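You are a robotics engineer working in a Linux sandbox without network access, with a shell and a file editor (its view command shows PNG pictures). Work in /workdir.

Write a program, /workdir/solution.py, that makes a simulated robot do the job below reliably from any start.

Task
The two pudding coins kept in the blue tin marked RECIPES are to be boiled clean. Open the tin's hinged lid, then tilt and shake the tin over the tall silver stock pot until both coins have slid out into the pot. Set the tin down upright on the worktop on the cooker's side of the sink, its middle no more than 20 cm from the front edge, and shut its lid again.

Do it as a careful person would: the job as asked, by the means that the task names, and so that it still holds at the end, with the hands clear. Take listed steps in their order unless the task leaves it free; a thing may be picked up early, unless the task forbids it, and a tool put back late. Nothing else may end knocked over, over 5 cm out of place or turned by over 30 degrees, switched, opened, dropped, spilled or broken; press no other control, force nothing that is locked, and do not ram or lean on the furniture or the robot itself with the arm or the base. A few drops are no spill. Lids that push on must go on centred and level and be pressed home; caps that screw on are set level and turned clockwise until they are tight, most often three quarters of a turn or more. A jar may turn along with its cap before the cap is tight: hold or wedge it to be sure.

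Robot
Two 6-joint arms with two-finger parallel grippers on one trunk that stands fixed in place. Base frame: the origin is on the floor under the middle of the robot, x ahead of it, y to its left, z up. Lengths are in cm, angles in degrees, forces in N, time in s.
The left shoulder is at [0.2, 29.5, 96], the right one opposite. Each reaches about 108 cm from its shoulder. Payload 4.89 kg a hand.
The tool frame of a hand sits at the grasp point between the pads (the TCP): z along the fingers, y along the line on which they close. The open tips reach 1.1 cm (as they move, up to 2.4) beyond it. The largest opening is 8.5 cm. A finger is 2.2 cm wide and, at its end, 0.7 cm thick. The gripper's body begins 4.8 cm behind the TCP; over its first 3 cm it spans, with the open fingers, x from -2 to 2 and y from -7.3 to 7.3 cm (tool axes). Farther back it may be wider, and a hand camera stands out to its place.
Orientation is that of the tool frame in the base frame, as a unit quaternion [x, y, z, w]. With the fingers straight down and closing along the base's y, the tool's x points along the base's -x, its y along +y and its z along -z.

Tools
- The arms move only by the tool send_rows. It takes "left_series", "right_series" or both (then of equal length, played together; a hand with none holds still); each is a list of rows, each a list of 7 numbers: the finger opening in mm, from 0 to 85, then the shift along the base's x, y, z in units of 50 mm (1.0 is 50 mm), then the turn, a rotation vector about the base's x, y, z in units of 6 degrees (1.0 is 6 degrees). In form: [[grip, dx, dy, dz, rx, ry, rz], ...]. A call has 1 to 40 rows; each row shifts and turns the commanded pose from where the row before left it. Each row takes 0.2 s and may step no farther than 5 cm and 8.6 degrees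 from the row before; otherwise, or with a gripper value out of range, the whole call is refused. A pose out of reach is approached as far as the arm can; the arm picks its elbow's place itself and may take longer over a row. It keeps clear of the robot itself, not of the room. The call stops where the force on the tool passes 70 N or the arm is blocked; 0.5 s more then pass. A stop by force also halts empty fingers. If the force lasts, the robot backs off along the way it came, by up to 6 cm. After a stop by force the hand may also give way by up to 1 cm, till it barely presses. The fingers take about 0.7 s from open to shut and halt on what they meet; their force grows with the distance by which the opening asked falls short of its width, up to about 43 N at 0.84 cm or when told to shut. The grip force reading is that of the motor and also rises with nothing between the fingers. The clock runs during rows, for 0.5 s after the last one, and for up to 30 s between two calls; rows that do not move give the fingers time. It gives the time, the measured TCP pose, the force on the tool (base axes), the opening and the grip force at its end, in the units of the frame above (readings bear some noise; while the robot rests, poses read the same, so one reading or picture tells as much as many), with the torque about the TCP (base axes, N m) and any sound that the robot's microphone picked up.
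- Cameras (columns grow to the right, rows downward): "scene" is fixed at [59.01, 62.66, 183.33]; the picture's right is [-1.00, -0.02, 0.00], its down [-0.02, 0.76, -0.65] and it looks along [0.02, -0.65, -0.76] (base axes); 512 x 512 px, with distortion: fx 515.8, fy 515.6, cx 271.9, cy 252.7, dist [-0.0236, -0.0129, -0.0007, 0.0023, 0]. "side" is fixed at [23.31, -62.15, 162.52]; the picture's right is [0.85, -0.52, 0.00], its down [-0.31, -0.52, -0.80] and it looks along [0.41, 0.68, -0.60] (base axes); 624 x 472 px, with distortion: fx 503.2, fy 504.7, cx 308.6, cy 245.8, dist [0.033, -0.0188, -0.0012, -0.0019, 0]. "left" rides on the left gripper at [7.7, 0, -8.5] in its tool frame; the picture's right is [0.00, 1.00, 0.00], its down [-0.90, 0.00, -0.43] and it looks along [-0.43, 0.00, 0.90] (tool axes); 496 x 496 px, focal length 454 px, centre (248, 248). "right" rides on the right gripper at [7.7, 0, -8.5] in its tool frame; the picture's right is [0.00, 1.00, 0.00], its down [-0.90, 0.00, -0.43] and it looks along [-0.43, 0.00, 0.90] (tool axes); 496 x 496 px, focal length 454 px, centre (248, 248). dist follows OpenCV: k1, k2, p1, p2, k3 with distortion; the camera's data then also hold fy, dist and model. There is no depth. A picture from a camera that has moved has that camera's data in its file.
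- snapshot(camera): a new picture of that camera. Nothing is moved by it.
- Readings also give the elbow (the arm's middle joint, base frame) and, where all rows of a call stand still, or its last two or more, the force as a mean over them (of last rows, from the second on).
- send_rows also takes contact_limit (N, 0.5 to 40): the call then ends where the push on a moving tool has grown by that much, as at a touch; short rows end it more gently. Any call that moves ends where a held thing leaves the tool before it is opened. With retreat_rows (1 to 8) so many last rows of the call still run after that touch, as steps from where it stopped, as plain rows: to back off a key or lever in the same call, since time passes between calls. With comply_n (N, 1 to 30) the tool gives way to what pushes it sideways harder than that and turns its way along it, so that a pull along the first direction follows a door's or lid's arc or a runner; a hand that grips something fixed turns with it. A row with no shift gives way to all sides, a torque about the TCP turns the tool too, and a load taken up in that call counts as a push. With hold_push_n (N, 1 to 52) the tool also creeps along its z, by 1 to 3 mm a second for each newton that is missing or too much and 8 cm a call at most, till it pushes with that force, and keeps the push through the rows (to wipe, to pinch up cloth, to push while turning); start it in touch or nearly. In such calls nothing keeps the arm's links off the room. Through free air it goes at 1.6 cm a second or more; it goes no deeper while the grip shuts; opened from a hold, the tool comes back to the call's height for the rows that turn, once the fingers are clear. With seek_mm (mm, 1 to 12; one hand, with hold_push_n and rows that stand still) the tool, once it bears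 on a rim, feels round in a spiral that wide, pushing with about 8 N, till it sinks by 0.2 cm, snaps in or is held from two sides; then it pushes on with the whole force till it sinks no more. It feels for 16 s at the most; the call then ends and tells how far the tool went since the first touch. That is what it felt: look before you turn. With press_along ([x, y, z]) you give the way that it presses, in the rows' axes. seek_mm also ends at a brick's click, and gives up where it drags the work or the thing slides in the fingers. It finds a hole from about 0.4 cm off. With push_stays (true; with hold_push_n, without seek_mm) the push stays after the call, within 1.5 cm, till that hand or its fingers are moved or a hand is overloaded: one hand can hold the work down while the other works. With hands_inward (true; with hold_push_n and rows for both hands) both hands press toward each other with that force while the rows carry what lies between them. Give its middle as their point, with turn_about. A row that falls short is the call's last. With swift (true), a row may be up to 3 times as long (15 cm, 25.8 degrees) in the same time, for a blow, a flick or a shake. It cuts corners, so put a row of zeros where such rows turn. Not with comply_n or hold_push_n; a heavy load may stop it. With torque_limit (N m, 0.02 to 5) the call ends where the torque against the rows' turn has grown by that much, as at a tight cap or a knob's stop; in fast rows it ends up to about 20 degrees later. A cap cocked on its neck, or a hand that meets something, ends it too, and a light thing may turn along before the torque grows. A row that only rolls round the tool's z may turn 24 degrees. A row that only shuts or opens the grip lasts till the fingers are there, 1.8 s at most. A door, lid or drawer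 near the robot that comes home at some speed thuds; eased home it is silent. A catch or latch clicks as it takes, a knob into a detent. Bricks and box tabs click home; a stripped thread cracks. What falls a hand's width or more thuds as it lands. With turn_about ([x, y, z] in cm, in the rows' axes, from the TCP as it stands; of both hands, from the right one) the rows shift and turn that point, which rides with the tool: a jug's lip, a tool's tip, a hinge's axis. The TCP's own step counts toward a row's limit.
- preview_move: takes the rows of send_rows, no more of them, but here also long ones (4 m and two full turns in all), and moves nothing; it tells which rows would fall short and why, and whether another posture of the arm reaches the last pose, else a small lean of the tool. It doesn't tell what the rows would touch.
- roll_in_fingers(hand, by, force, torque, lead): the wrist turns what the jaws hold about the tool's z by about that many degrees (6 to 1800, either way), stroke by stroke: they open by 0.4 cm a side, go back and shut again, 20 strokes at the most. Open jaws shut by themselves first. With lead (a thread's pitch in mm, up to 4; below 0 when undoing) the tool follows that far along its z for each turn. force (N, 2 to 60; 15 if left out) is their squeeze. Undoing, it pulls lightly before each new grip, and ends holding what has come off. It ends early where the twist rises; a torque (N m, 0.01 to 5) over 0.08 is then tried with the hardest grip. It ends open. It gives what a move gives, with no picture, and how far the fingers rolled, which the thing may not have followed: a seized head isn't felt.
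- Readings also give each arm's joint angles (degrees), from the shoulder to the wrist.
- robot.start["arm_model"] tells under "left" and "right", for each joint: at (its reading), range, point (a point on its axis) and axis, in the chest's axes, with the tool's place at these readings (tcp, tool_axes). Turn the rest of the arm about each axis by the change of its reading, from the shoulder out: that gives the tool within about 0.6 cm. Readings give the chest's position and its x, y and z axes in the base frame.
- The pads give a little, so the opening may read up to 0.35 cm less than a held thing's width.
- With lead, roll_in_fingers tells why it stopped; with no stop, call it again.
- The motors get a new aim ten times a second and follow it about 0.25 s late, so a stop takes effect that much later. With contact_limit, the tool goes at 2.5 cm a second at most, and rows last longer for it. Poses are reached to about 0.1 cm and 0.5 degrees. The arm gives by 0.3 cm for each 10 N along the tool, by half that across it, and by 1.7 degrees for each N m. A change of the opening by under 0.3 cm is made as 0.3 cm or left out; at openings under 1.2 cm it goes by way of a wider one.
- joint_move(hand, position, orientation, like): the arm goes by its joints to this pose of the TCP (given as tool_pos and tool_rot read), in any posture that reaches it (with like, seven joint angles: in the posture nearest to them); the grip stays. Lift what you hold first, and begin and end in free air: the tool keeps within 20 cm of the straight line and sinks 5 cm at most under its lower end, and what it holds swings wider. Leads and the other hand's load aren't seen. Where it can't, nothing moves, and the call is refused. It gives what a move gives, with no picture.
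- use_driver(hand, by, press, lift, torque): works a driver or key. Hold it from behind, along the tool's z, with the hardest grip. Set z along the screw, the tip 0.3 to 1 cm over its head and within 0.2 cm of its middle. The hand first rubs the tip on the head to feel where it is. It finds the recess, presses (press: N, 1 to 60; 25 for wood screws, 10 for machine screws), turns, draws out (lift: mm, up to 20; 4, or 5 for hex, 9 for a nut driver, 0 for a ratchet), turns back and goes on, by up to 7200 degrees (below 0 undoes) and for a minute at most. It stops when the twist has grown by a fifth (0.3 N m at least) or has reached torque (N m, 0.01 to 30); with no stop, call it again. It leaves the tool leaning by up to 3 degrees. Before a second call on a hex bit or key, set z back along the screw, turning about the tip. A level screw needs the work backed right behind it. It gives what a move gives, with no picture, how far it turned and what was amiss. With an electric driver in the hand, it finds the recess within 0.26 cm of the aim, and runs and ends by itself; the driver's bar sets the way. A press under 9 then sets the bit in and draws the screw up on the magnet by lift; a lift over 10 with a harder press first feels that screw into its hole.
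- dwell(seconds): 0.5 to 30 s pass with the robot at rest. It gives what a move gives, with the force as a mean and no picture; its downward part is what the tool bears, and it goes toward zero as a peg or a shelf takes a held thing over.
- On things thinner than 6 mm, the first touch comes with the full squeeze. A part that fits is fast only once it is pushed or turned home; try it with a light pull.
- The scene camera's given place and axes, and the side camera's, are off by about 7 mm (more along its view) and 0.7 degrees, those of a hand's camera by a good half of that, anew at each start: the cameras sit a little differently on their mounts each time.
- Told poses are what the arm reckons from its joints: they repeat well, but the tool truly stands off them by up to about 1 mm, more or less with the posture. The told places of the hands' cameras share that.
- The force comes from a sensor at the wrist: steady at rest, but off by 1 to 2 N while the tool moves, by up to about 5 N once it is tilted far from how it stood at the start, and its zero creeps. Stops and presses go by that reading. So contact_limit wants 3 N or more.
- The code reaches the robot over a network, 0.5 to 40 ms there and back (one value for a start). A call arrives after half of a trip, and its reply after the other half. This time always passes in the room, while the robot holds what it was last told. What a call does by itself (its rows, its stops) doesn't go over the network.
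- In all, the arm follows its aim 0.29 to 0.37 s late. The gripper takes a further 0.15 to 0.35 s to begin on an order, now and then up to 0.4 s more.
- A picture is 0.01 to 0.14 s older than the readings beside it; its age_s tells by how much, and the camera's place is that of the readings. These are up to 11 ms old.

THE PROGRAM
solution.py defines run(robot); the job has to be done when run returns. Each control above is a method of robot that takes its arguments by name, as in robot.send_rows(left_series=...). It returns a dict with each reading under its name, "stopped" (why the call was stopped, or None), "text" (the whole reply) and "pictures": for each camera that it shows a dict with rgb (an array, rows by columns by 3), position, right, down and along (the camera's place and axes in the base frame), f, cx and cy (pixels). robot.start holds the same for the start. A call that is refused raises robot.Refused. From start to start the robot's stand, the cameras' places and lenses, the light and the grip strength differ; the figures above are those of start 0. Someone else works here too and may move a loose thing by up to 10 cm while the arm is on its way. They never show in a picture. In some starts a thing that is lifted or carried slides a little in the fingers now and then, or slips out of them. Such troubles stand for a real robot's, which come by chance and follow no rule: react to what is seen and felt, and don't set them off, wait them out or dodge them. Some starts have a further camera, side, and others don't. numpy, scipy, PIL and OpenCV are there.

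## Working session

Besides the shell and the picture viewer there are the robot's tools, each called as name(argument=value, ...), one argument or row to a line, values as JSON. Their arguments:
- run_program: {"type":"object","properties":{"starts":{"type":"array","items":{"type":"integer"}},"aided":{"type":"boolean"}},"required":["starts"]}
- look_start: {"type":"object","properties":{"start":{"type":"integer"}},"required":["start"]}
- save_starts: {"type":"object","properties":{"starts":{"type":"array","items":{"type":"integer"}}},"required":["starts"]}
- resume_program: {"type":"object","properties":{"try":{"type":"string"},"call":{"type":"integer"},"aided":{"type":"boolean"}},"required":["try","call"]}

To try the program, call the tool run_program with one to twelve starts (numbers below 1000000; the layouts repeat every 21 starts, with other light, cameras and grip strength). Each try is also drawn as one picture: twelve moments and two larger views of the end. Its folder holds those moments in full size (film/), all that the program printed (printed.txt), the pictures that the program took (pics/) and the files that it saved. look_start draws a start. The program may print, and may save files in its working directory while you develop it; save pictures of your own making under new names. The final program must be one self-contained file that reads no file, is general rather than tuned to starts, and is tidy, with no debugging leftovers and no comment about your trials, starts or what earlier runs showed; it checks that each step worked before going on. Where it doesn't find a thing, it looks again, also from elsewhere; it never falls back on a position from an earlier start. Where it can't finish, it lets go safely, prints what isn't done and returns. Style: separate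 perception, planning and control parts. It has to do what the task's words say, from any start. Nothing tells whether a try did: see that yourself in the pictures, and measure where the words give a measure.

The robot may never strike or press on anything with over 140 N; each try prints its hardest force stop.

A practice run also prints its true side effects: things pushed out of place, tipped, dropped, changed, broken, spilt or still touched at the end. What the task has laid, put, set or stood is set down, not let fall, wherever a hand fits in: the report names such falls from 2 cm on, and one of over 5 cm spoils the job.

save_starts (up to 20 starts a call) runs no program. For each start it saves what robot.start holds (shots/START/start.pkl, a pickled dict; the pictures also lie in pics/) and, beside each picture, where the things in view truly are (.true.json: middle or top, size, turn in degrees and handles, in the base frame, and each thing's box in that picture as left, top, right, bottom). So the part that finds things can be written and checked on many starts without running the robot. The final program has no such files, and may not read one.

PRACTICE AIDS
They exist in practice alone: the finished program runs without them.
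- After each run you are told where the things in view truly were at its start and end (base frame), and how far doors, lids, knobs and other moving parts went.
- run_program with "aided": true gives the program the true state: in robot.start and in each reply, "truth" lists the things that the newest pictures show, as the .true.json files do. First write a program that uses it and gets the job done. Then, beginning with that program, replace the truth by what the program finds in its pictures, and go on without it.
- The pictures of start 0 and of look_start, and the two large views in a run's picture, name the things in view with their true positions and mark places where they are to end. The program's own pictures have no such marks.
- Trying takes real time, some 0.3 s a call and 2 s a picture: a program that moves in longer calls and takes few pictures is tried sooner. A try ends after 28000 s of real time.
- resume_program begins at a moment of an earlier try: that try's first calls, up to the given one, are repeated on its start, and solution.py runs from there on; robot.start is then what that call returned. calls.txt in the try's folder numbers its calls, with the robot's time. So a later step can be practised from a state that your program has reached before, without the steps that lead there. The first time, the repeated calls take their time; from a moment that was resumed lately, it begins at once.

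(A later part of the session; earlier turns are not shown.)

View /workdir/v/a.png

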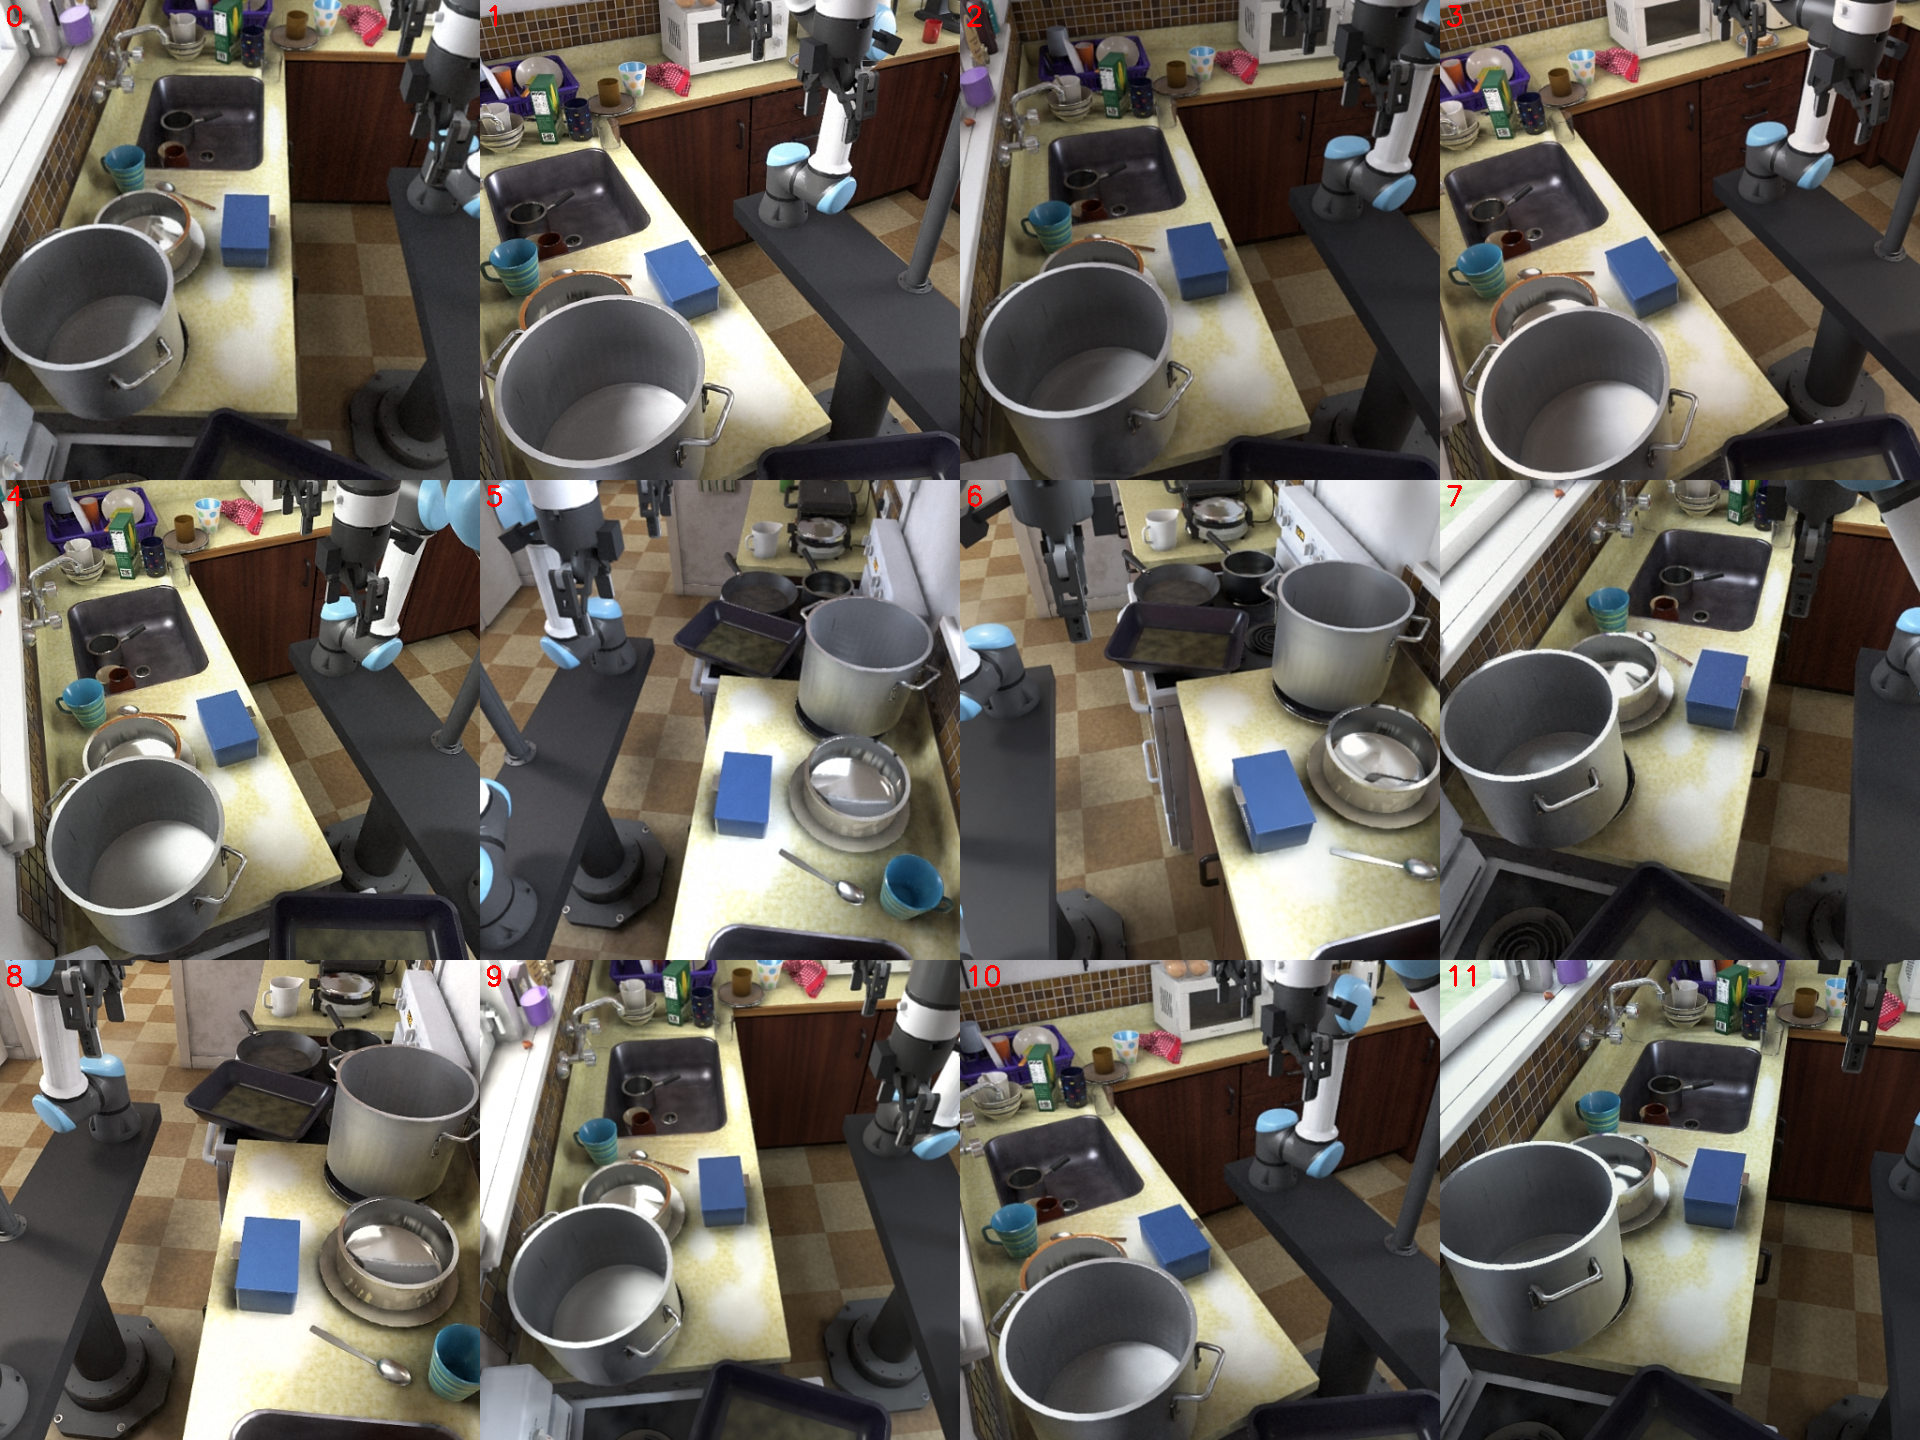

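View /workdir/v/b.png

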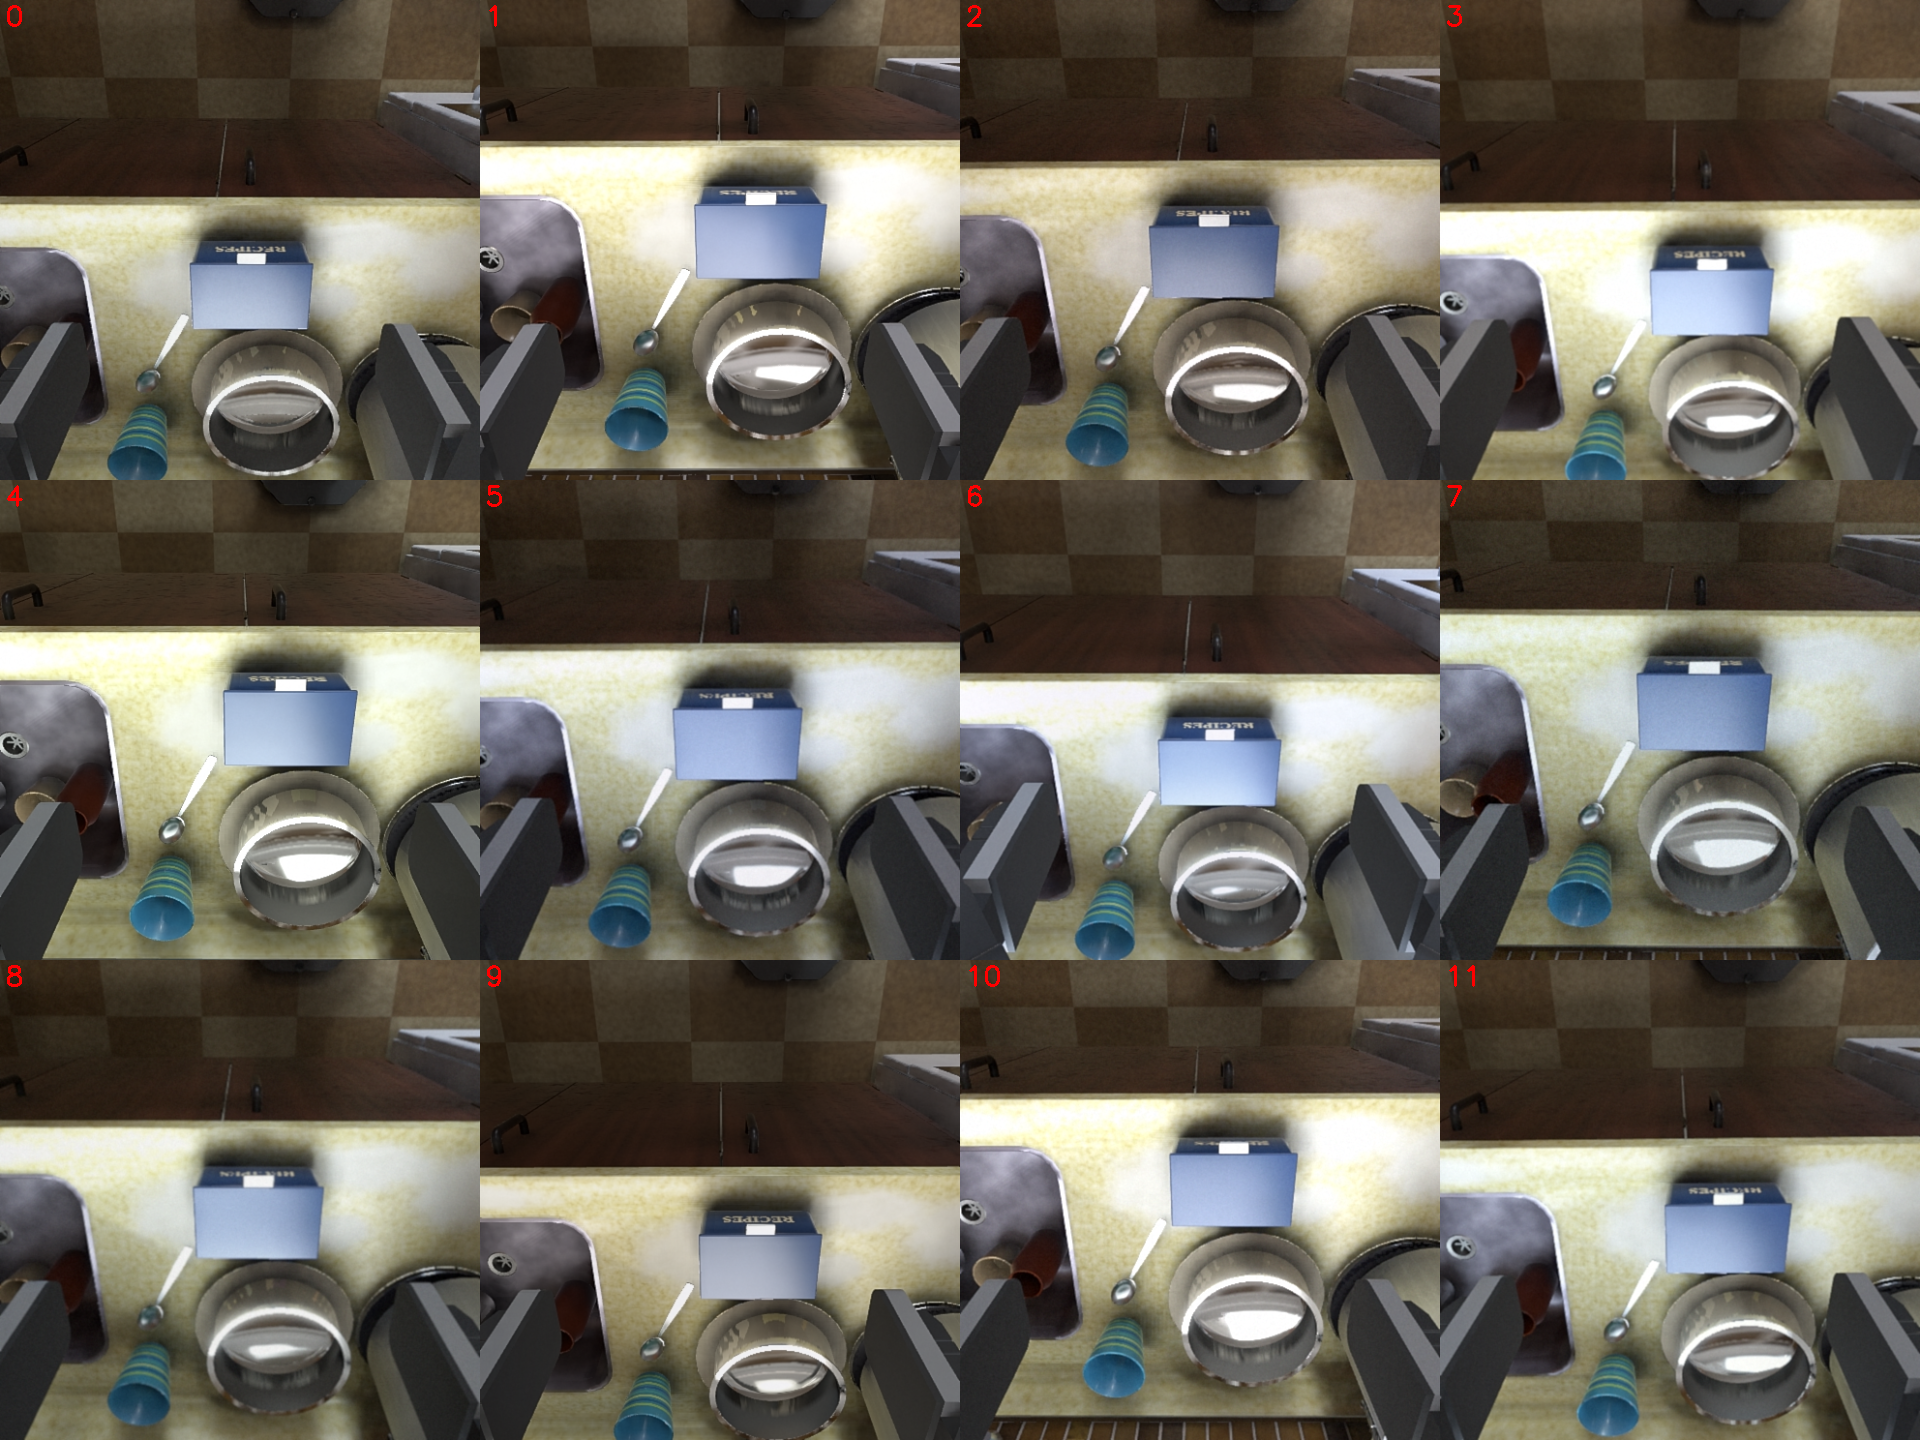

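```bash
cd /workdir; mkdir -p dev; cat > dev/lib0.py <<'E'
import numpy as np, cv2, pickle
from scipy.spatial.transform import Rotation as Rot

def unit(v):
    v=np.asarray(v,float); return v/np.linalg.norm(v)
def rot(axis,deg): return Rot.from_rotvec(unit(axis)*np.radians(deg)).as_matrix()
def frame(z,xh):
    z=unit(z); y=unit(np.cross(z,xh)); return np.column_stack([np.cross(y,z),y,z])
X,Y,Z=np.eye(3)
class Bot:
    def __init__(s,robot):
        s.r=robot; s.last=robot.start; s.grip={'left':85,'right':85}; s.n=0; s.log=[]
    def pose(s,h):
        return np.array(s.last[h+'_tool_pos']),Rot.from_quat(s.last[h+'_tool_rot']).as_matrix()
    def rows(s,h,wps,grip=None,step=4.0,turn=7.0):
        if grip is not None: s.grip[h]=grip
        p,R=s.pose(h); out=[]
        for q,S in wps:
            rv=Rot.from_matrix(S@R.T).as_rotvec(degrees=True); d=np.asarray(q)-p
            n=max(1,int(np.ceil(max(np.linalg.norm(d)/step,np.linalg.norm(rv)/turn))))
            out+= [[s.grip[h],*(d/n/5),*(rv/n/6)]]*n
            p,R=np.asarray(q,float),S
        return [[float(v) for v in r] for r in out]
    def send(s,h,rows,**kw):
        for i in range(0,len(rows),40):
            s.last=s.r.send_rows(**{h+'_series':rows[i:i+40]},**kw)
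            s.show(h)
            if s.last['stopped']: break
        return s.last
    def show(s,h):
        l=s.last
        print('t',l['clock'],h,l[h+'_tool_pos'],'F',l[h+'_wrist_force'],'M',l[h+'_moment'],'op',l[h+'_opening'],l[h+'_grasp_force'],'q',l[h+'_joint angles'],l['stopped'],list(l.get('pictures',{})), {k:v for k,v in l.items() if 'sound' in k or 'heard' in k})
    def move(s,h,wps,grip=None,step=4.0,turn=7.0,**kw):
        return s.send(h,s.rows(h,wps,grip,step,turn),**kw)
    def setgrip(s,h,g,n=1):
        s.grip[h]=g; return s.send(h,[[g,0,0,0,0,0,0]]*n)
    def snap(s,*cams):
        out={}
        for c in cams:
            r=s.r.snapshot(camera=c); out[c]=r['pictures'][c]
            out['truth']=r.get('truth')
        out['last']={k:v for k,v in s.last.items() if k!='pictures'}
        pickle.dump(out,open(f'snap{s.n:02d}.pkl','wb')); s.n+=1
        return out
def things(r): 
    t=r['truth']
    if isinstance(t,dict): t=t['things']
    return {a['name']:a for a in t}
E
cat > dev/e1.py <<'E'
def run(robot):
    b=Bot(robot)
    print(robot.start['truth'])
    T=things(robot.start); c=np.array(T['recipes tin']['centre']); c[2]=90
    # right hand as observer
    b.move('right',[(c+[-8,-22,32],frame([0.1,0.55,-1],-X))])
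    print(b.last['text']); print(b.last.keys())
    p,R=b.pose('left')
    R1=rot(Z,90)@R; R2=rot(Z,170)@R
    print(robot.preview_move(left_series=b.rows('left',[(p,R1),(p,R2)]))['text'])
    R1=rot(Z,-90)@R; R2=rot(Z,-170)@R
    print(robot.preview_move(left_series=b.rows('left',[(p,R1),(p,R2)]))['text'])
    b.move('left',[(c+[-8,6,22],frame([0.1,0,-1],-X))])
    r=robot.snapshot(camera='left'); print(r['text']); print(r.keys())
    b.snap('left','right','scene','side')
    b.move('left',[(c+[-14,0,14],frame([0.5,0,-1],-X))],grip=0)
    b.snap('left','right','scene','side')
E
cat dev/lib0.py dev/e1.py > solution.py
```

```text
(no output)
```

run_program(
  starts=[0],
  aided=true,
)

```text
start 0: the program ran to its end; ended at 8 s after 14 calls; force stops 0; side effects: none; picture: runs/003_start0/film.png
truly, at the start (base frame, cm): recipes tin lid middle [60.8, -15.0, 97.8], turned to -0.0 degrees (shut 0.0, open 105.0); recipes tin middle [61.0, -15.0, 93.7], turned -90.0 degrees; stock pot middle [86.0, 17.8, 104.7], turned -46.0 degrees; sink bench top [61.0, -7.0, 90.0], turned -90.0 degrees
truly, at the end (base frame, cm): recipes tin lid middle [60.8, -15.0, 97.8], turned to -0.0 degrees (shut 0.0, open 105.0); recipes tin middle [61.0, -15.0, 93.7], turned -90.0 degrees; stock pot middle [86.0, 17.8, 104.7], turned -46.0 degrees; sink bench top [61.0, -7.0, 90.0], turned -90.0 degrees; steel pan middle [84.5, -11.3, 95.6], turned -90.0 degrees; spoon middle [77.8, -30.0, 90.4], turned -28.0 degrees; dinner plate middle [84.3, -11.6, 91.2], turned -90.0 degrees
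truly, parts that move: recipes tin lid turns from 0 (shut) to 105 (open) degrees: -0 at the start, -0 to -0 on the way, -0 at the end
d', 'centre': [60.8, -15.0, 97.8], 'handles': [[54.6, -15.0, 97.7]], 'moves': 'turns', 'axis': [0.0, 1.0, 0.0], 'pivot': [66.7, -15.0, 97.7], 'now': -0.0, 'shut_open': [0.0, 105.0]}, {'name': 'recipes tin', 'centre': [61.0, -15.0, 93.7], 'size': [17.0, 11.0, 7.5], 'yaw': -90.0, 'tilt': 0, 'foot_top_z': [90.0, 97.5]}, {'name': 'stock pot', 'centre': [86.0, 17.8, 104.7], 'size': [37.2, 26.7, 23.2], 'yaw': -46.0, 'tilt': 0, 'foot_top_z': [93.1, 116.3], 'handles': [[73.6, 30.6, 113.4], [98.4, 5.0, 113.4]]}, {'name': 'sink bench', 'top': [61.0, -7.0, 90.0], 'size': [60.0, 18.0], 'yaw': -90.0}]
t 2.5 right [52.99, -36.97, 121.99] F [1.2, -0.3, 1.1] M [0.01, 0.19, 0.08] op 8.52 0.0 q [-25.6, -7.1, 0.0, 87.7, 72.3, 61.8, -26.3] None [] {}
clock: 2.5
left_tool_pos: [36.42, 13.31, 142.36]
left_tool_rot: [-0.001, 1.0, -0.001, 0.001]
left_wrist_force: [-0.4, 0.3, 0.3]
left_moment: [-0.05, -0.05, 0.0]
left_opening: 8.52
left_grasp_force: 0.0
left_joint angles: [24.6, 3.1, 0.0, 41.1, 44.3, 90.0, 24.7]
left_elbow: [7.81, 40.41, 138.4]
right_tool_pos: [52.99, -36.97, 121.99]
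right_tool_rot: [0.011, 0.968, 0.249, 0.043]
right_wrist_force: [1.2, -0.3, 1.1]
right_moment: [0.01, 0.19, 0.08]
right_opening: 8.52
right_grasp_force: 0.0
right_joint angles: [-25.6, -7.1, 0.0, 87.7, 72.3, 61.8, -26.3]
right_elbow: [1.6, -39.12, 138.18]
right joints allow a turn about the tool's z of: [200.0, -140.0]
chest position: [-0.01, 0.02, 96.02]
chest axes: [[1.0, 0.0, 0.0002], [0.0, 1.0, -0.0002], [-0.0002, 0.0002, 1.0]]
dict_keys(['stopped', 'text', 'clock', 'left_tool_pos', 'left_tool_rot', 'left_wrist_force', 'left_moment', 'left_opening', 'left_grasp_force', 'left_joint angles', 'left_elbow', 'right_tool_pos', 'right_tool_rot', 'right_wrist_force', 'right_moment', 'right_opening', 'right_grasp_force', 'right_joint angles', 'right_elbow', "right joints allow a turn about the tool's z of", 'chest position', 'chest axes', 'truth', 'pictures'])
left hand would fall short: row 23, 24, 25 (row 23: joint 6 at its end (1 is at the shoulder); short by 0.1 cm and 6.0 degrees; another posture of the arm reaches the last pose)
every row is in reach
t 5.4 left [53.03, -9.02, 111.97] F [-0.3, 0.2, 0.3] M [-0.04, -0.02, 0.0] op 8.52 0.1 q [37.4, 24.1, 0.0, 65.2, 93.6, 93.5, 37.1] None [] {}
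taken
dict_keys(['stopped', 'text', 'taken', 'truth', 'pictures'])
t 7.5 left [47.06, -15.05, 104.01] F [-0.8, -0.5, 0.9] M [0.06, -0.01, -0.01] op 0.0 34.1 q [50.1, 22.8, 0.0, 85.9, 126.6, 110.0, 47.2] None [] {}
```

```bash
cd /workdir; ls -R runs/003_start0; cat runs/003_start0/calls.txt; cat > m.py <<'E'
import sys, cv2, numpy as np
# usage: m.py out cols size files...
out,cols,sz=sys.argv[1],int(sys.argv[2]),int(sys.argv[3]); ims=[]
for f in sys.argv[4:]:
    im=cv2.imread(f); s=sz/max(im.shape[:2]); im=cv2.resize(im,None,fx=s,fy=s,interpolation=cv2.INTER_AREA if s<1 else cv2.INTER_CUBIC)
    c=np.zeros((sz,sz,3),np.uint8); c[:im.shape[0],:im.shape[1]]=im[:sz,:sz]
    cv2.putText(c,f.split('/')[-1][:-4],(4,16),0,0.5,(0,0,255),1); ims.append(c)
while len(ims)%cols: ims.append(np.zeros_like(ims[0]))
cv2.imwrite(out,np.vstack([np.hstack(ims[i:i+cols]) for i in range(0,len(ims),cols)]))
E
python3 m.py v/a.png 3 496 $(ls runs/003_start0/pics/*.png | grep -v 000_ | tail -9)
```

```text
runs/003_start0:
calls.txt
film
film.png
pics
printed.txt
snap00.pkl
snap01.pkl
solution.py

runs/003_start0/film:
00_0s.png
01_0s.png
02_5s.png
03_5s.png
04_5s.png
05_6s.png
06_6s.png
07_8s.png
08_8s.png
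09_8s.png
10_8s.png
11_8s.png

runs/003_start0/pics:
000_left.json
000_left.png
000_right.json
000_right.png
000_scene.json
000_scene.png
000_side.json
000_side.png
006_left.json
006_left.png
007_left.json
007_left.png
008_right.json
008_right.png
009_scene.json
009_scene.png
010_side.json
010_side.png
012_left.json
012_left.png
013_right.json
013_right.png
014_scene.json
014_scene.png
015_side.json
015_side.png
1 2.5 s send_rows
2 2.5 s preview_move
3 2.6 s preview_move
4 5.4 s send_rows
5 5.5 s snapshot
6 5.5 s snapshot
7 5.5 s snapshot
8 5.6 s snapshot
9 5.6 s snapshot
10 7.5 s send_rows
11 7.5 s snapshot
12 7.6 s snapshot
13 7.6 s snapshot
14 7.7 s snapshot
```

View /workdir/v/a.png

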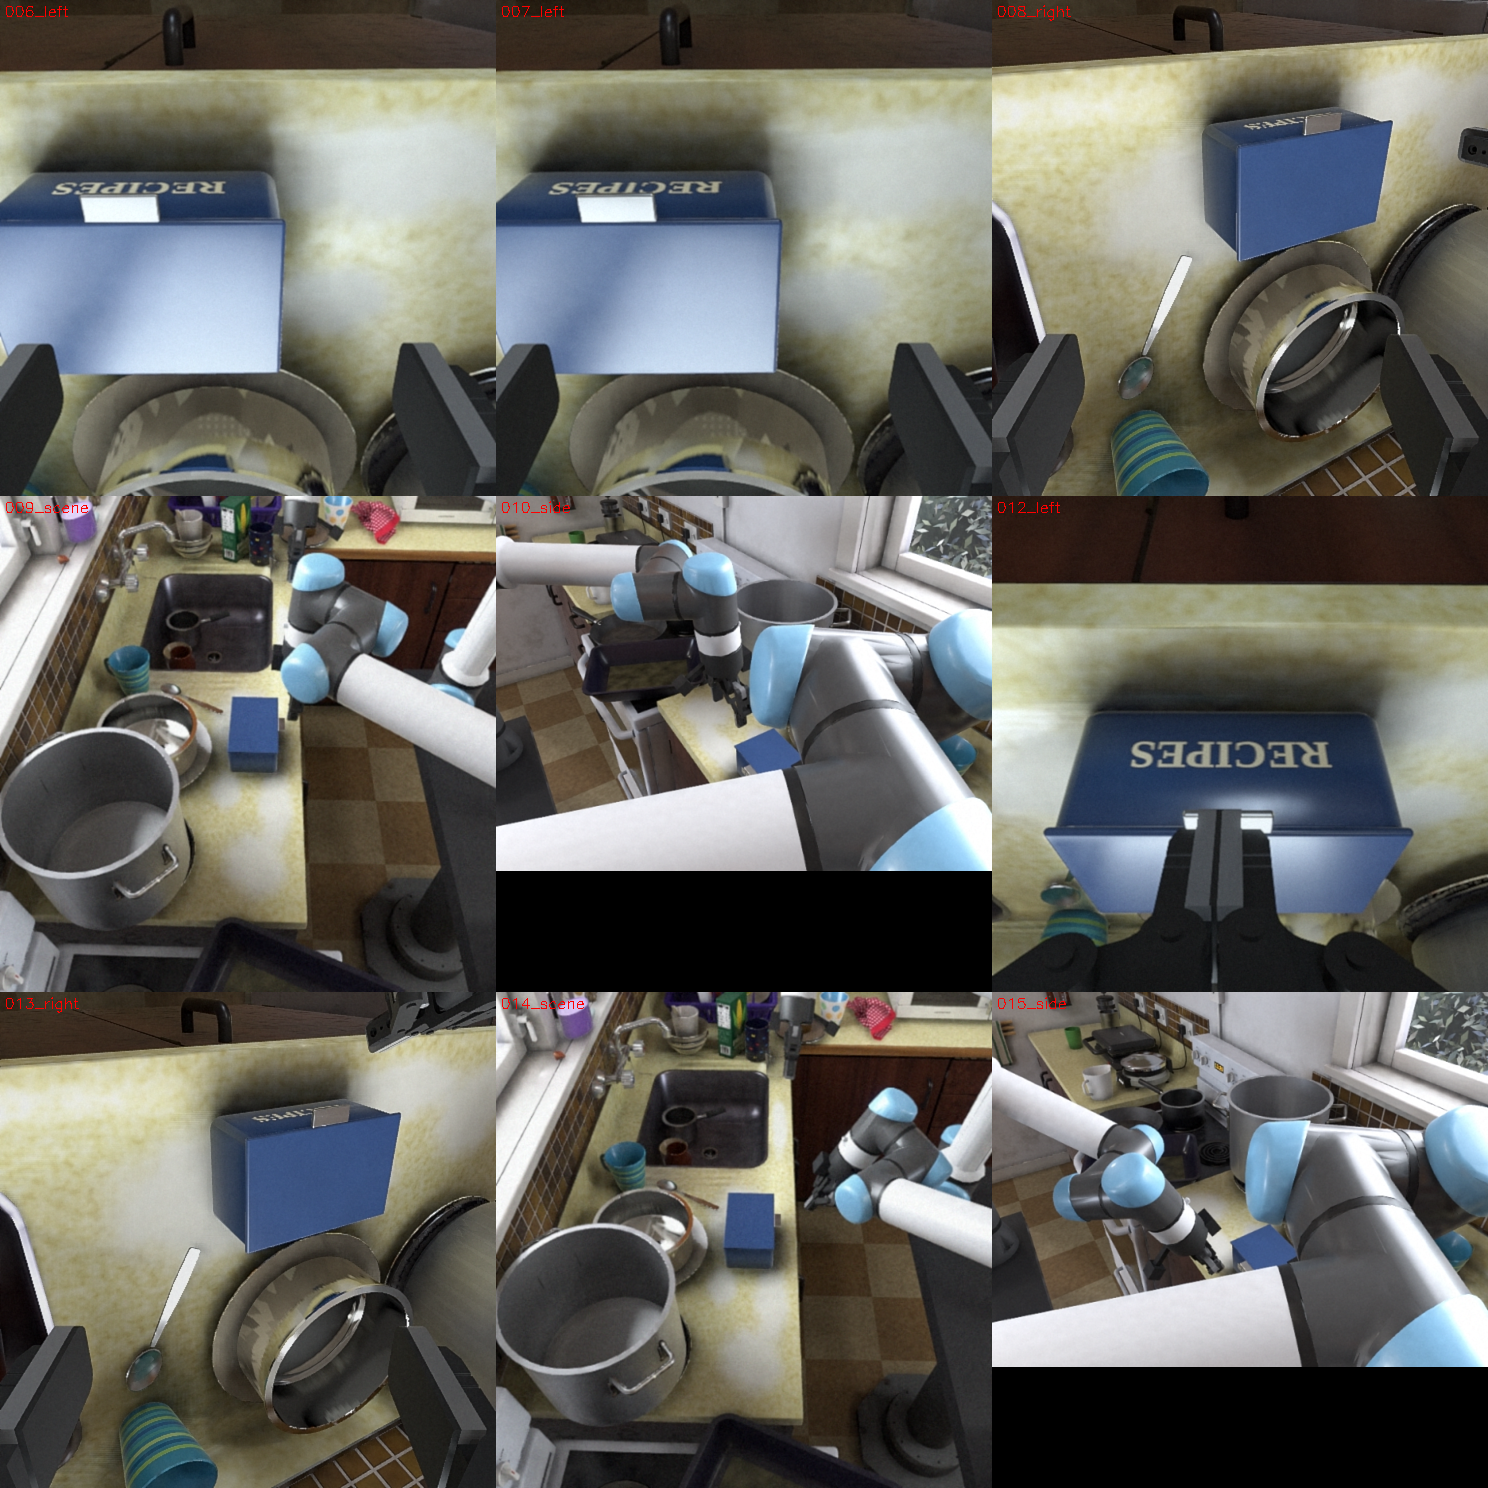

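```bash
cd /workdir; cat > dev/kin.py <<'E'
import numpy as np, pickle
from scipy.spatial.transform import Rotation as Rot
from lib0 import *
class Arm:
    def __init__(s,start,h):
        m=start['arm_model'][h]; k=[0,1,3,4,5,6]; c=np.array(start['chest position'])
        s.at=np.array(m['at'])[k]; s.ax=np.array(m['axis'])[k]; s.pt=np.array(m['point'])[k]+c
        s.rng=np.array(m['range'])[k]; s.tcp=np.array(m['tcp'])+c; s.R=np.array(m['tool_axes']).T
        s.R=Rot.from_matrix(s.R).as_matrix()
    def fk(s,q):
        R=np.eye(3); t=np.zeros(3); P=[];A=[]
        for a,p,d in zip(s.ax,s.pt,q-s.at):
            P.append(R@p+t); A.append(R@unit(a)); r=rot(a,d); t=t+R@(p-r@p); R=R@r
        return R@s.tcp+t,R@s.R,np.array(P),np.array(A)
    def ik(s,p,R,q):
        q=np.array(q,float)
        for i in range(100):
            t,S,P,A=s.fk(q); e=np.r_[p-t,30*Rot.from_matrix(R@S.T).as_rotvec()]
            if np.linalg.norm(e)<0.01: break
            J=np.vstack([np.cross(A,t-P).T,30*A.T]); d=np.linalg.solve(J.T@J+0.5*np.eye(6),J.T@e)
            q+=np.degrees(d)*min(1,0.2/np.abs(d).max())
        return q,np.linalg.norm(e)
    def path(s,wps,q=None,show=True):
        q=s.at.copy() if q is None else q
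        p,R,_,_=s.fk(q)
        for w in wps:
            t,S=w[:2]
            rv=Rot.from_matrix(S@R.T).as_rotvec(); qs=[]
            for f in np.linspace(0,1,12)[1:]:
                q,e=s.ik(p+f*(t-p),Rot.from_rotvec(f*rv).as_matrix()@R,q); qs.append(q)
            p,R=np.array(t,float),S; P=s.fk(q)[2]; qs=np.array(qs)
            bad=((qs<s.rng[:,0])|(qs>s.rng[:,1])).any(0)
            if show: print(w[2:] ,'q',q.round(0),'e%.1f'%e,'elbow',P[2].round(0),'w1',P[3].round(0),'w2',P[4].round(0),'q5',qs[:,4].min().round(),qs[:,4].max().round(),'LIM' if bad.any() else '')
        return q
def aim(az,pitch,top=True):
    a,p=np.radians([az,pitch]); z=np.array([np.cos(a)*np.cos(p),np.sin(a)*np.cos(p),-np.sin(p)])
    up=np.array([np.cos(a)*np.sin(p),np.sin(a)*np.sin(p),np.cos(p)])
    return frame(z,up if top else -up)
E
cd dev; cat > t1.py <<'E'
from kin import *
st=pickle.load(open('../shots/0/start.pkl','rb')); A=Arm(st,'left')
print(A.fk(np.array([50.1,22.8,85.9,126.6,110.0,47.2]))[:2])
for cx in (51,61):
    c=np.array([cx,-15,90.]); pot=np.array([cx+25,17.8,116.3]); print(cx)
    A.path([(np.array([42,5,135.]),aim(90,90),'half'),(c+[-8,0,30],aim(0,90),'flip'),(c+[-12,0,12],aim(0,45),'pre'),(c+[-8,0,7],aim(0,35),'hook35'),(c+[-8,0,7],aim(-25,35),'hook35y'),(c+[5,0,17],aim(0,35),'open'),
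    (c+[1.5,8.5,5.5],aim(0,45),'grasp'),(c+[1.5,8.5,40],aim(0,45),'lift'),(pot+[-15,0,20],aim(0,90),'vert'),(pot+[-10,0,20],aim(90,90),'spin'),(pot+[0,0,20],aim(-30,90,False),'spin'),(pot+[0,0,20],aim(-30,45,False),'p45'),(pot+[-3,-5,20],aim(-30,0,False),'p0'),(pot+[-3,-5,20],aim(-30,-20,False),'p-20')])
E
python3 t1.py; cd ..; python3 - <<'E'
import cv2
im=cv2.imread('/workdir/runs/003_start0/pics/015_side.png')[230:400,170:340]
im2=cv2.imread('/workdir/runs/003_start0/pics/013_right.png')[90:270,210:420]
import numpy as np
cv2.imwrite('/workdir/v/a.png',np.hstack([cv2.resize(im,(680,680),interpolation=cv2.INTER_CUBIC),cv2.resize(im2,(793,680),interpolation=cv2.INTER_CUBIC)]))
E
```

```text
(array([ 47.04217532, -15.06010153, 104.06215573]), array([[-0.89418084, -0.00393748,  0.44768865],
       [-0.00546692,  0.9999828 , -0.00212427],
       [-0.44767258, -0.00434696, -0.89418698]]))
51
('half',) q [ 31.   9.  48.  57.  90. -59.] e0.0 elbow [ 12.  38. 138.] w1 [ 40.  21. 159.] w2 [ 33.  10. 159.] q5 90.0 90.0 
('flip',) q [  46.   26.   49.   75.   90. -134.] e0.0 elbow [ 19.  28. 134.] w1 [ 45.   1. 144.] w2 [ 36.  -8. 144.] q5 90.0 90.0 
('pre',) q [  61.   21.  101.  148.  128. -128.] e0.0 elbow [ 13.  28. 136.] w1 [ 29.  -1. 115.] w2 [ 18.  -7. 115.] q5 93.0 128.0 
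('hook35',) q [  60.   31.  103.  170.  135. -135.] e0.0 elbow [ 16.  23. 132.] w1 [ 30.  -2. 105.] w2 [ 19.  -8. 105.] q5 129.0 135.0 
('hook35y',) q [  54.   28.  114.  193.  113. -163.] e0.0 elbow [ 17.  26. 134.] w1 [ 32.   6. 103.] w2 [ 21.  -2. 103.] q5 113.0 134.0 
('open',) q [  50.   30.   88.  161.  129. -146.] e0.0 elbow [ 19.  25. 133.] w1 [ 41.  -1. 114.] w2 [ 31.  -9. 114.] q5 115.0 129.0 
('grasp',) q [  45.   26.  108.  169.  120. -145.] e0.0 elbow [ 19.  28. 134.] w1 [ 39.   8. 107.] w2 [ 30.  -1. 107.] q5 120.0 128.0 
('lift',) q [  45.   11.   74.  120.  120. -145.] e0.0 elbow [ 11.  36. 138.] w1 [ 39.   8. 141.] w2 [ 30.  -1. 141.] q5 120.0 120.0 
('vert',) q [  11.   29.   18.   46.   90. -169.] e0.0 elbow [ 26.  37. 133.] w1 [ 54.  32. 161.] w2 [ 51.  20. 161.] q5 90.0 116.0 
('spin',) q [ 10.  36.   7.  44.  90. -80.] e1.9 elbow [ 31.  37. 130.] w1 [ 57.  32. 159.] w2 [ 55.  20. 159.] q5 90.0 90.0 LIM
('spin',) q [  8.  41.   7.  50.  90. -22.] e7.7 elbow [ 33.  37. 128.] w1 [ 62.  33. 155.] w2 [ 60.  20. 155.] q5 90.0 90.0 
('p45',) q [  2.  14.  62. 117.  71. -20.] e0.0 elbow [ 16.  41. 137.] w1 [ 54.  39. 147.] w2 [ 54.  27. 147.] q5 71.0 88.0 
('p0',) q [  5.  13.  93. 196.  65.  -0.] e0.0 elbow [ 16.  41. 137.] w1 [ 53.  38. 126.] w2 [ 52.  25. 126.] q5 64.0 69.0 
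('p-20',) q [  5.  23.  91. 226.  67.   9.] e0.0 elbow [ 23.  40. 135.] w1 [ 58.  36. 119.] w2 [ 57.  24. 119.] q5 65.0 67.0 
61
('half',) q [ 31.   9.  48.  57.  90. -59.] e0.0 elbow [ 12.  38. 138.] w1 [ 40.  21. 159.] w2 [ 33.  10. 159.] q5 90.0 90.0 
('flip',) q [  40.   38.   29.   68.   90. -140.] e0.0 elbow [ 26.  24. 129.] w1 [ 54.   1. 144.] w2 [ 45.  -9. 144.] q5 90.0 90.0 
('pre',) q [  53.   26.   94.  152.  124. -137.] e0.0 elbow [ 17.  26. 134.] w1 [ 37.  -1. 114.] w2 [ 27.  -8. 114.] q5 93.0 124.0 
('hook35',) q [  52.   36.   96.  173.  130. -143.] e0.0 elbow [ 21.  22. 130.] w1 [ 39.  -1. 104.] w2 [ 29.  -9. 104.] q5 125.0 130.0 
('hook35y',) q [  45.   32.  105.  191.  107. -168.] e0.0 elbow [ 21.  25. 132.] w1 [ 40.   7. 103.] w2 [ 31.  -2. 103.] q5 107.0 129.0 
('open',) q [  44.   37.   77.  160.  125. -151.] e0.0 elbow [ 24.  24. 130.] w1 [ 50.  -1. 114.] w2 [ 41. -10. 114.] q5 108.0 125.0 
('grasp',) q [  39.   33.   97.  168.  116. -151.] e0.0 elbow [ 24.  27. 132.] w1 [ 47.   8. 106.] w2 [ 39.  -2. 106.] q5 116.0 124.0 
('lift',) q [  39.   20.   63.  121.  116. -151.] e0.0 elbow [ 17.  33. 136.] w1 [ 47.   8. 141.] w2 [ 39.  -2. 141.] q5 116.0 116.0 
('vert',) q [   9.   45.   -7.   39.   90. -171.] e4.7 elbow [ 36.  37. 126.] w1 [ 60.  33. 157.] w2 [ 58.  20. 157.] q5 90.0 112.0 LIM
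('spin',) q [  8.  47.  -7.  42.  90. -82.] e7.7 elbow [ 37.  37. 125.] w1 [ 62.  33. 155.] w2 [ 60.  20. 155.] q5 90.0 90.0 LIM
('spin',) q [  7.  51.  -7.  48.  90. -23.] e13.9 elbow [ 39.  37. 123.] w1 [ 66.  34. 151.] w2 [ 64.  21. 151.] q5 90.0 90.0 LIM
('p45',) q [  2.  67. -38.  70.  71. -21.] e0.0 elbow [ 45.  40. 113.] w1 [ 64.  39. 147.] w2 [ 64.  27. 147.] q5 71.0 88.0 LIM
('p0',) q [  4.  98. -76. 112.  64.  -0.] e0.0 elbow [48. 39. 90.] w1 [ 63.  38. 126.] w2 [ 62.  25. 126.] q5 63.0 69.0 LIM
('p-20',) q [  4. 104. -72. 144.  66.   9.] e0.0 elbow [47. 38. 86.] w1 [ 68.  37. 119.] w2 [ 67.  24. 119.] q5 64.0 66.0 LIM
```

View /workdir/v/a.png

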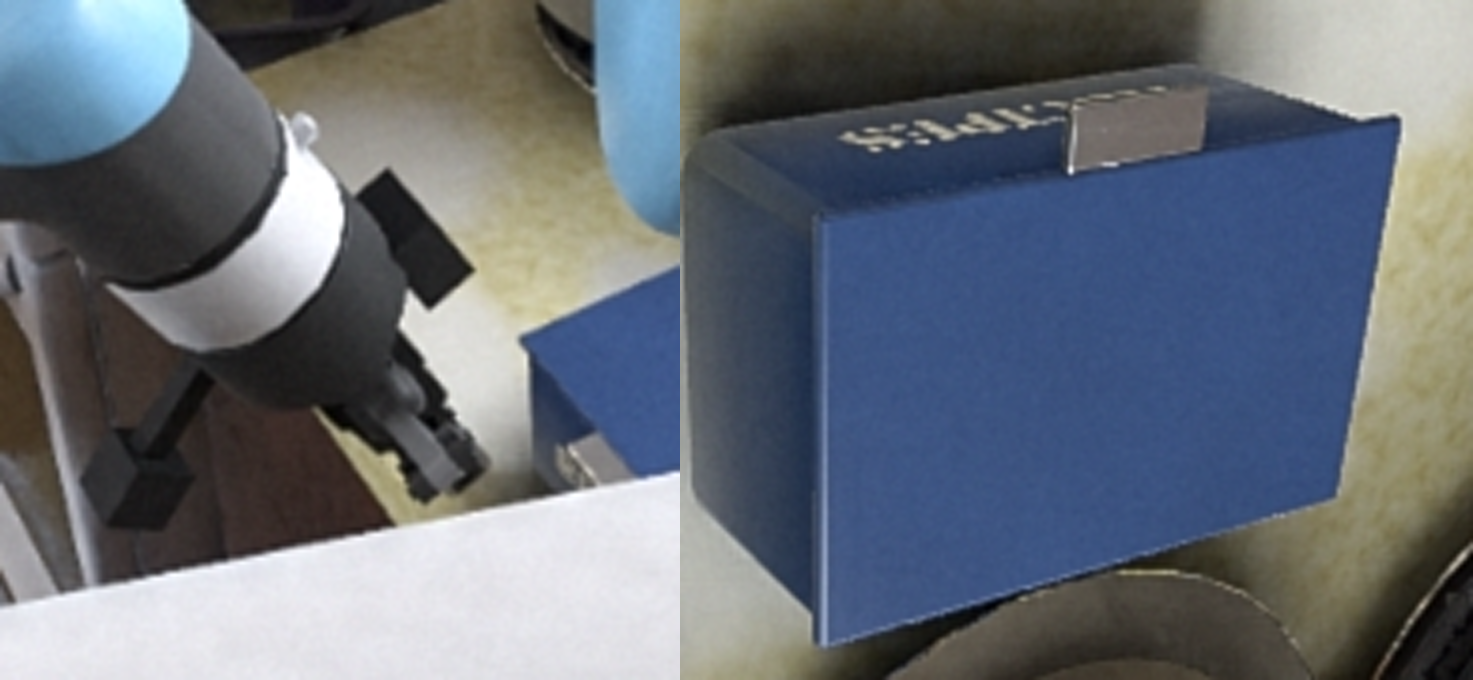

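```bash
cd /workdir/dev; cat >> lib0.py <<'E'
def project(c,P):
    d=np.atleast_2d(P)-c['position']; x=d@c['right']/(d@c['along']); y=d@c['down']/(d@c['along'])
    k=c.get('dist')
    if k is not None:
        r=x*x+y*y; g=1+k[0]*r+k[1]*r*r+k[4]*r**3
        x,y=x*g+2*k[2]*x*y+k[3]*(r+2*x*x),y*g+k[2]*(r+2*y*y)+2*k[3]*x*y
    return np.column_stack([c['cx']+c['f']*x,c['cy']+c.get('fy',c['f'])*y])
def ray(c,uv):
    K=np.array([[c['f'],0,c['cx']],[0,c.get('fy',c['f']),c['cy']],[0,0,1]])
    n=cv2.undistortPoints(np.array(uv,float).reshape(-1,1,2),K,np.array(c.get('dist',np.zeros(5)),float)).reshape(-1,2)
    return c['along']+n[:,:1]*c['right']+n[:,1:]*c['down']
def onz(c,uv,z):
    d=ray(c,uv); return c['position']+d*((z-c['position'][2])/d[:,2:])
def ony(c,uv,y):
    d=ray(c,uv); return c['position']+d*((y-c['position'][1])/d[:,1:2])
E
python3 - <<'E'
from lib0 import *
s=pickle.load(open('../runs/003_start0/snap01.pkl','rb')); c=s['side']; l=s['last']
p=np.array(l['left_tool_pos']); R=Rot.from_quat(l['left_tool_rot']).as_matrix()
def z2(u,v): return [170+u/4,230+v/4]
print('cam',(project(c,p+R@[7.7,0,-8.5])-[170,230])*4,'tcp',(project(c,p)-[170,230])*4)
for n,uv in dict(stalk=(135,480),stalk_out=(82,480),stalk_low=(135,530),box=(420,240),box_a=(390,170),box_b=(473,270),box_c=(430,308),white=(300,130),tip=(455,485)).items():
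    print(n,((ony(c,[z2(*uv)],-15)-p)@R).round(1))
st=pickle.load(open('../shots/0/start.pkl','rb'))['pictures']
print('front edge',onz(st['scene'],[[316,440],[308,200]],90).round(1))
print('wall foot',onz(st['scene'],[[50,240],[100,135]],90).round(1), onz(st['side'],[[500,236],[620,300]],90).round(1))
for cam,uv in (('side',[[420,103],[620,170],[425,92],[620,135]]),('scene',[[0,230],[100,40],[0,190]])):
    c=st[cam]; d=ray(c,uv)
    for x in (104,106,108,110): print(cam,x,(c['position']+d*((x-c['position'][0])/d[:,:1]))[:,2].round(1))
s=pickle.load(open('../runs/003_start0/snap00.pkl','rb'))
print('tab',onz(s['left'],[[80,195],[158,195],[83,222],[159,222]],97.8).round(2),'lid',onz(s['left'],[[285,222],[280,372]],98).round(2))
print([ (t['name'],t.get('centre'),t.get('size'),t.get('foot_top_z')) for t in (s['truth']['things'] if isinstance(s['truth'],dict) else s['truth'])])
E
```

```text
cam [[172.11055657 491.09338471]] tcp [[444.89945741 449.91235457]]
stalk [[  8.2   0.1 -10.1]]
stalk_out [[  9.3   0.1 -11.8]]
stalk_low [[ 9.6  0.1 -8.1]]
box [[ -4.4   0.  -10.1]]
box_a [[ -5.2   0.  -13.8]]
box_b [[-5.2  0.  -7. ]]
box_c [[-3.1  0.  -6.9]]
white [[ -3.8   0.  -17.9]]
tip [[0.7 0.1 2.2]]
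front edge [[ 51.8  27.7  90. ]
 [ 51.9 -35.2  90. ]]
wall foot [[115.3 -19.7  90. ]
 [113.2 -61.8  90. ]] [[114.9  -1.5  90. ]
 [118.5 -30.1  90. ]]
side 104 [118.1 122.7 121.  127.9]
side 106 [117.  121.7 120.  127.1]
side 108 [115.9 120.7 119.  126.2]
side 110 [114.8 119.7 117.9 125.3]
scene 104 [123.4 122.  127.7]
scene 106 [120.7 119.2 125.2]
scene 108 [118.  116.5 122.8]
scene 110 [115.4 113.8 120.3]
tab [[ 54.39 -17.87  97.8 ]
 [ 54.41 -13.79  97.8 ]
 [ 55.98 -18.01  97.8 ]
 [ 56.   -13.91  97.8 ]] lid [[55.92 -7.11 98.  ]
 [67.17 -7.   98.  ]]
[('recipes tin lid', [60.8, -15.0, 97.8], None, None), ('recipes tin', [61.0, -15.0, 93.7], [17.0, 11.0, 7.5], [90.0, 97.5]), ('stock pot', [86.0, 17.8, 104.7], [37.2, 26.7, 23.2], [93.1, 116.3]), ('sink bench', None, [60.0, 18.0], None), ('steel pan', [84.5, -11.3, 95.6], [20.8, 20.3, 9.2], [90.6, 100.7]), ('dinner plate', [84.3, -11.6, 91.2], [27.0, 25.7, 2.4], [90.0, 92.4]), ('spoon', [77.8, -30.0, 90.4], [19.0, 4.0, 0.8], [90.0, 90.8]), ('dinner plate', [84.5, 15.2, 91.9], [24.8, 23.6, 2.4], [90.7, 93.1])]
```

```bash
cd /workdir; cat >> dev/lib0.py <<'E'
def aim(az,pitch,top=True):
    a,p=np.radians([az,pitch]); z=np.array([np.cos(a)*np.cos(p),np.sin(a)*np.cos(p),-np.sin(p)])
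    up=np.array([np.cos(a)*np.sin(p),np.sin(a)*np.sin(p),np.cos(p)])
    return frame(z,up if top else -up)
def tell(s,tag=''):
    T=things(s); l=T.get('recipes tin lid',{}); t=T.get('recipes tin',{})
    print('   TRUTH',tag,'lid',l.get('now'),'tin',t.get('centre'),t.get('yaw'),t.get('tilt'),[(k,v.get('centre'),v.get('size'),v.get('tilt')) for k,v in T.items() if 'coin' in k or 'pence' in k or 'card' in k], list(T))
E
cat > dev/e2.py <<'E'
def run(robot):
    b=Bot(robot)
    T=things(robot.start); c=np.array(T['recipes tin']['centre']); c[2]=90
    b.move('right',[(c+[-2,-30,22],frame([0.1,0.9,-1],-X))])
    b.move('left',[(np.array([42,5,135.]),aim(90,90)),(c+[-12,0,25],aim(0,70))],grip=0)
    tell(b.snap('left','right'))
    R=aim(0,35); K=R@[1.1,0,2.3]; H=c+[5.7,0,7.7]
    def arc(th,r): return (H+r*np.array([-np.cos(np.radians(th)),0,np.sin(np.radians(th))])-K,R)
    b.move('left',[(c+[-10,0,6]-K,R)])
    tell(b.snap('left','right'))
    b.move('left',[(c+[-6.3,0,6]-K,R)],step=1)
    tell(b.snap('left','right'))
    b.move('left',[arc(0,11.9),arc(10,11.7),arc(20,11.3)],step=0.7)
    tell(b.snap('left','right'))
    b.move('left',[arc(30,11),arc(40,10.5),arc(50,10.3),arc(60,10.3)],step=1)
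    tell(b.snap('left','right'))
    b.move('left',[arc(45,10.3)],step=1)
    tell(b.snap('right'))
    b.move('left',[arc(t,10.3) for t in (60,70,80,90,100)],step=1)
    tell(b.snap('left','right'))
    b.move('left',[arc(80,10.3),(c+[-8,0,25],aim(0,70))],grip=85)
    tell(b.snap('left','right','scene','side'))
E
cat dev/lib0.py dev/e2.py > solution.py
```

```text
(no output)
```

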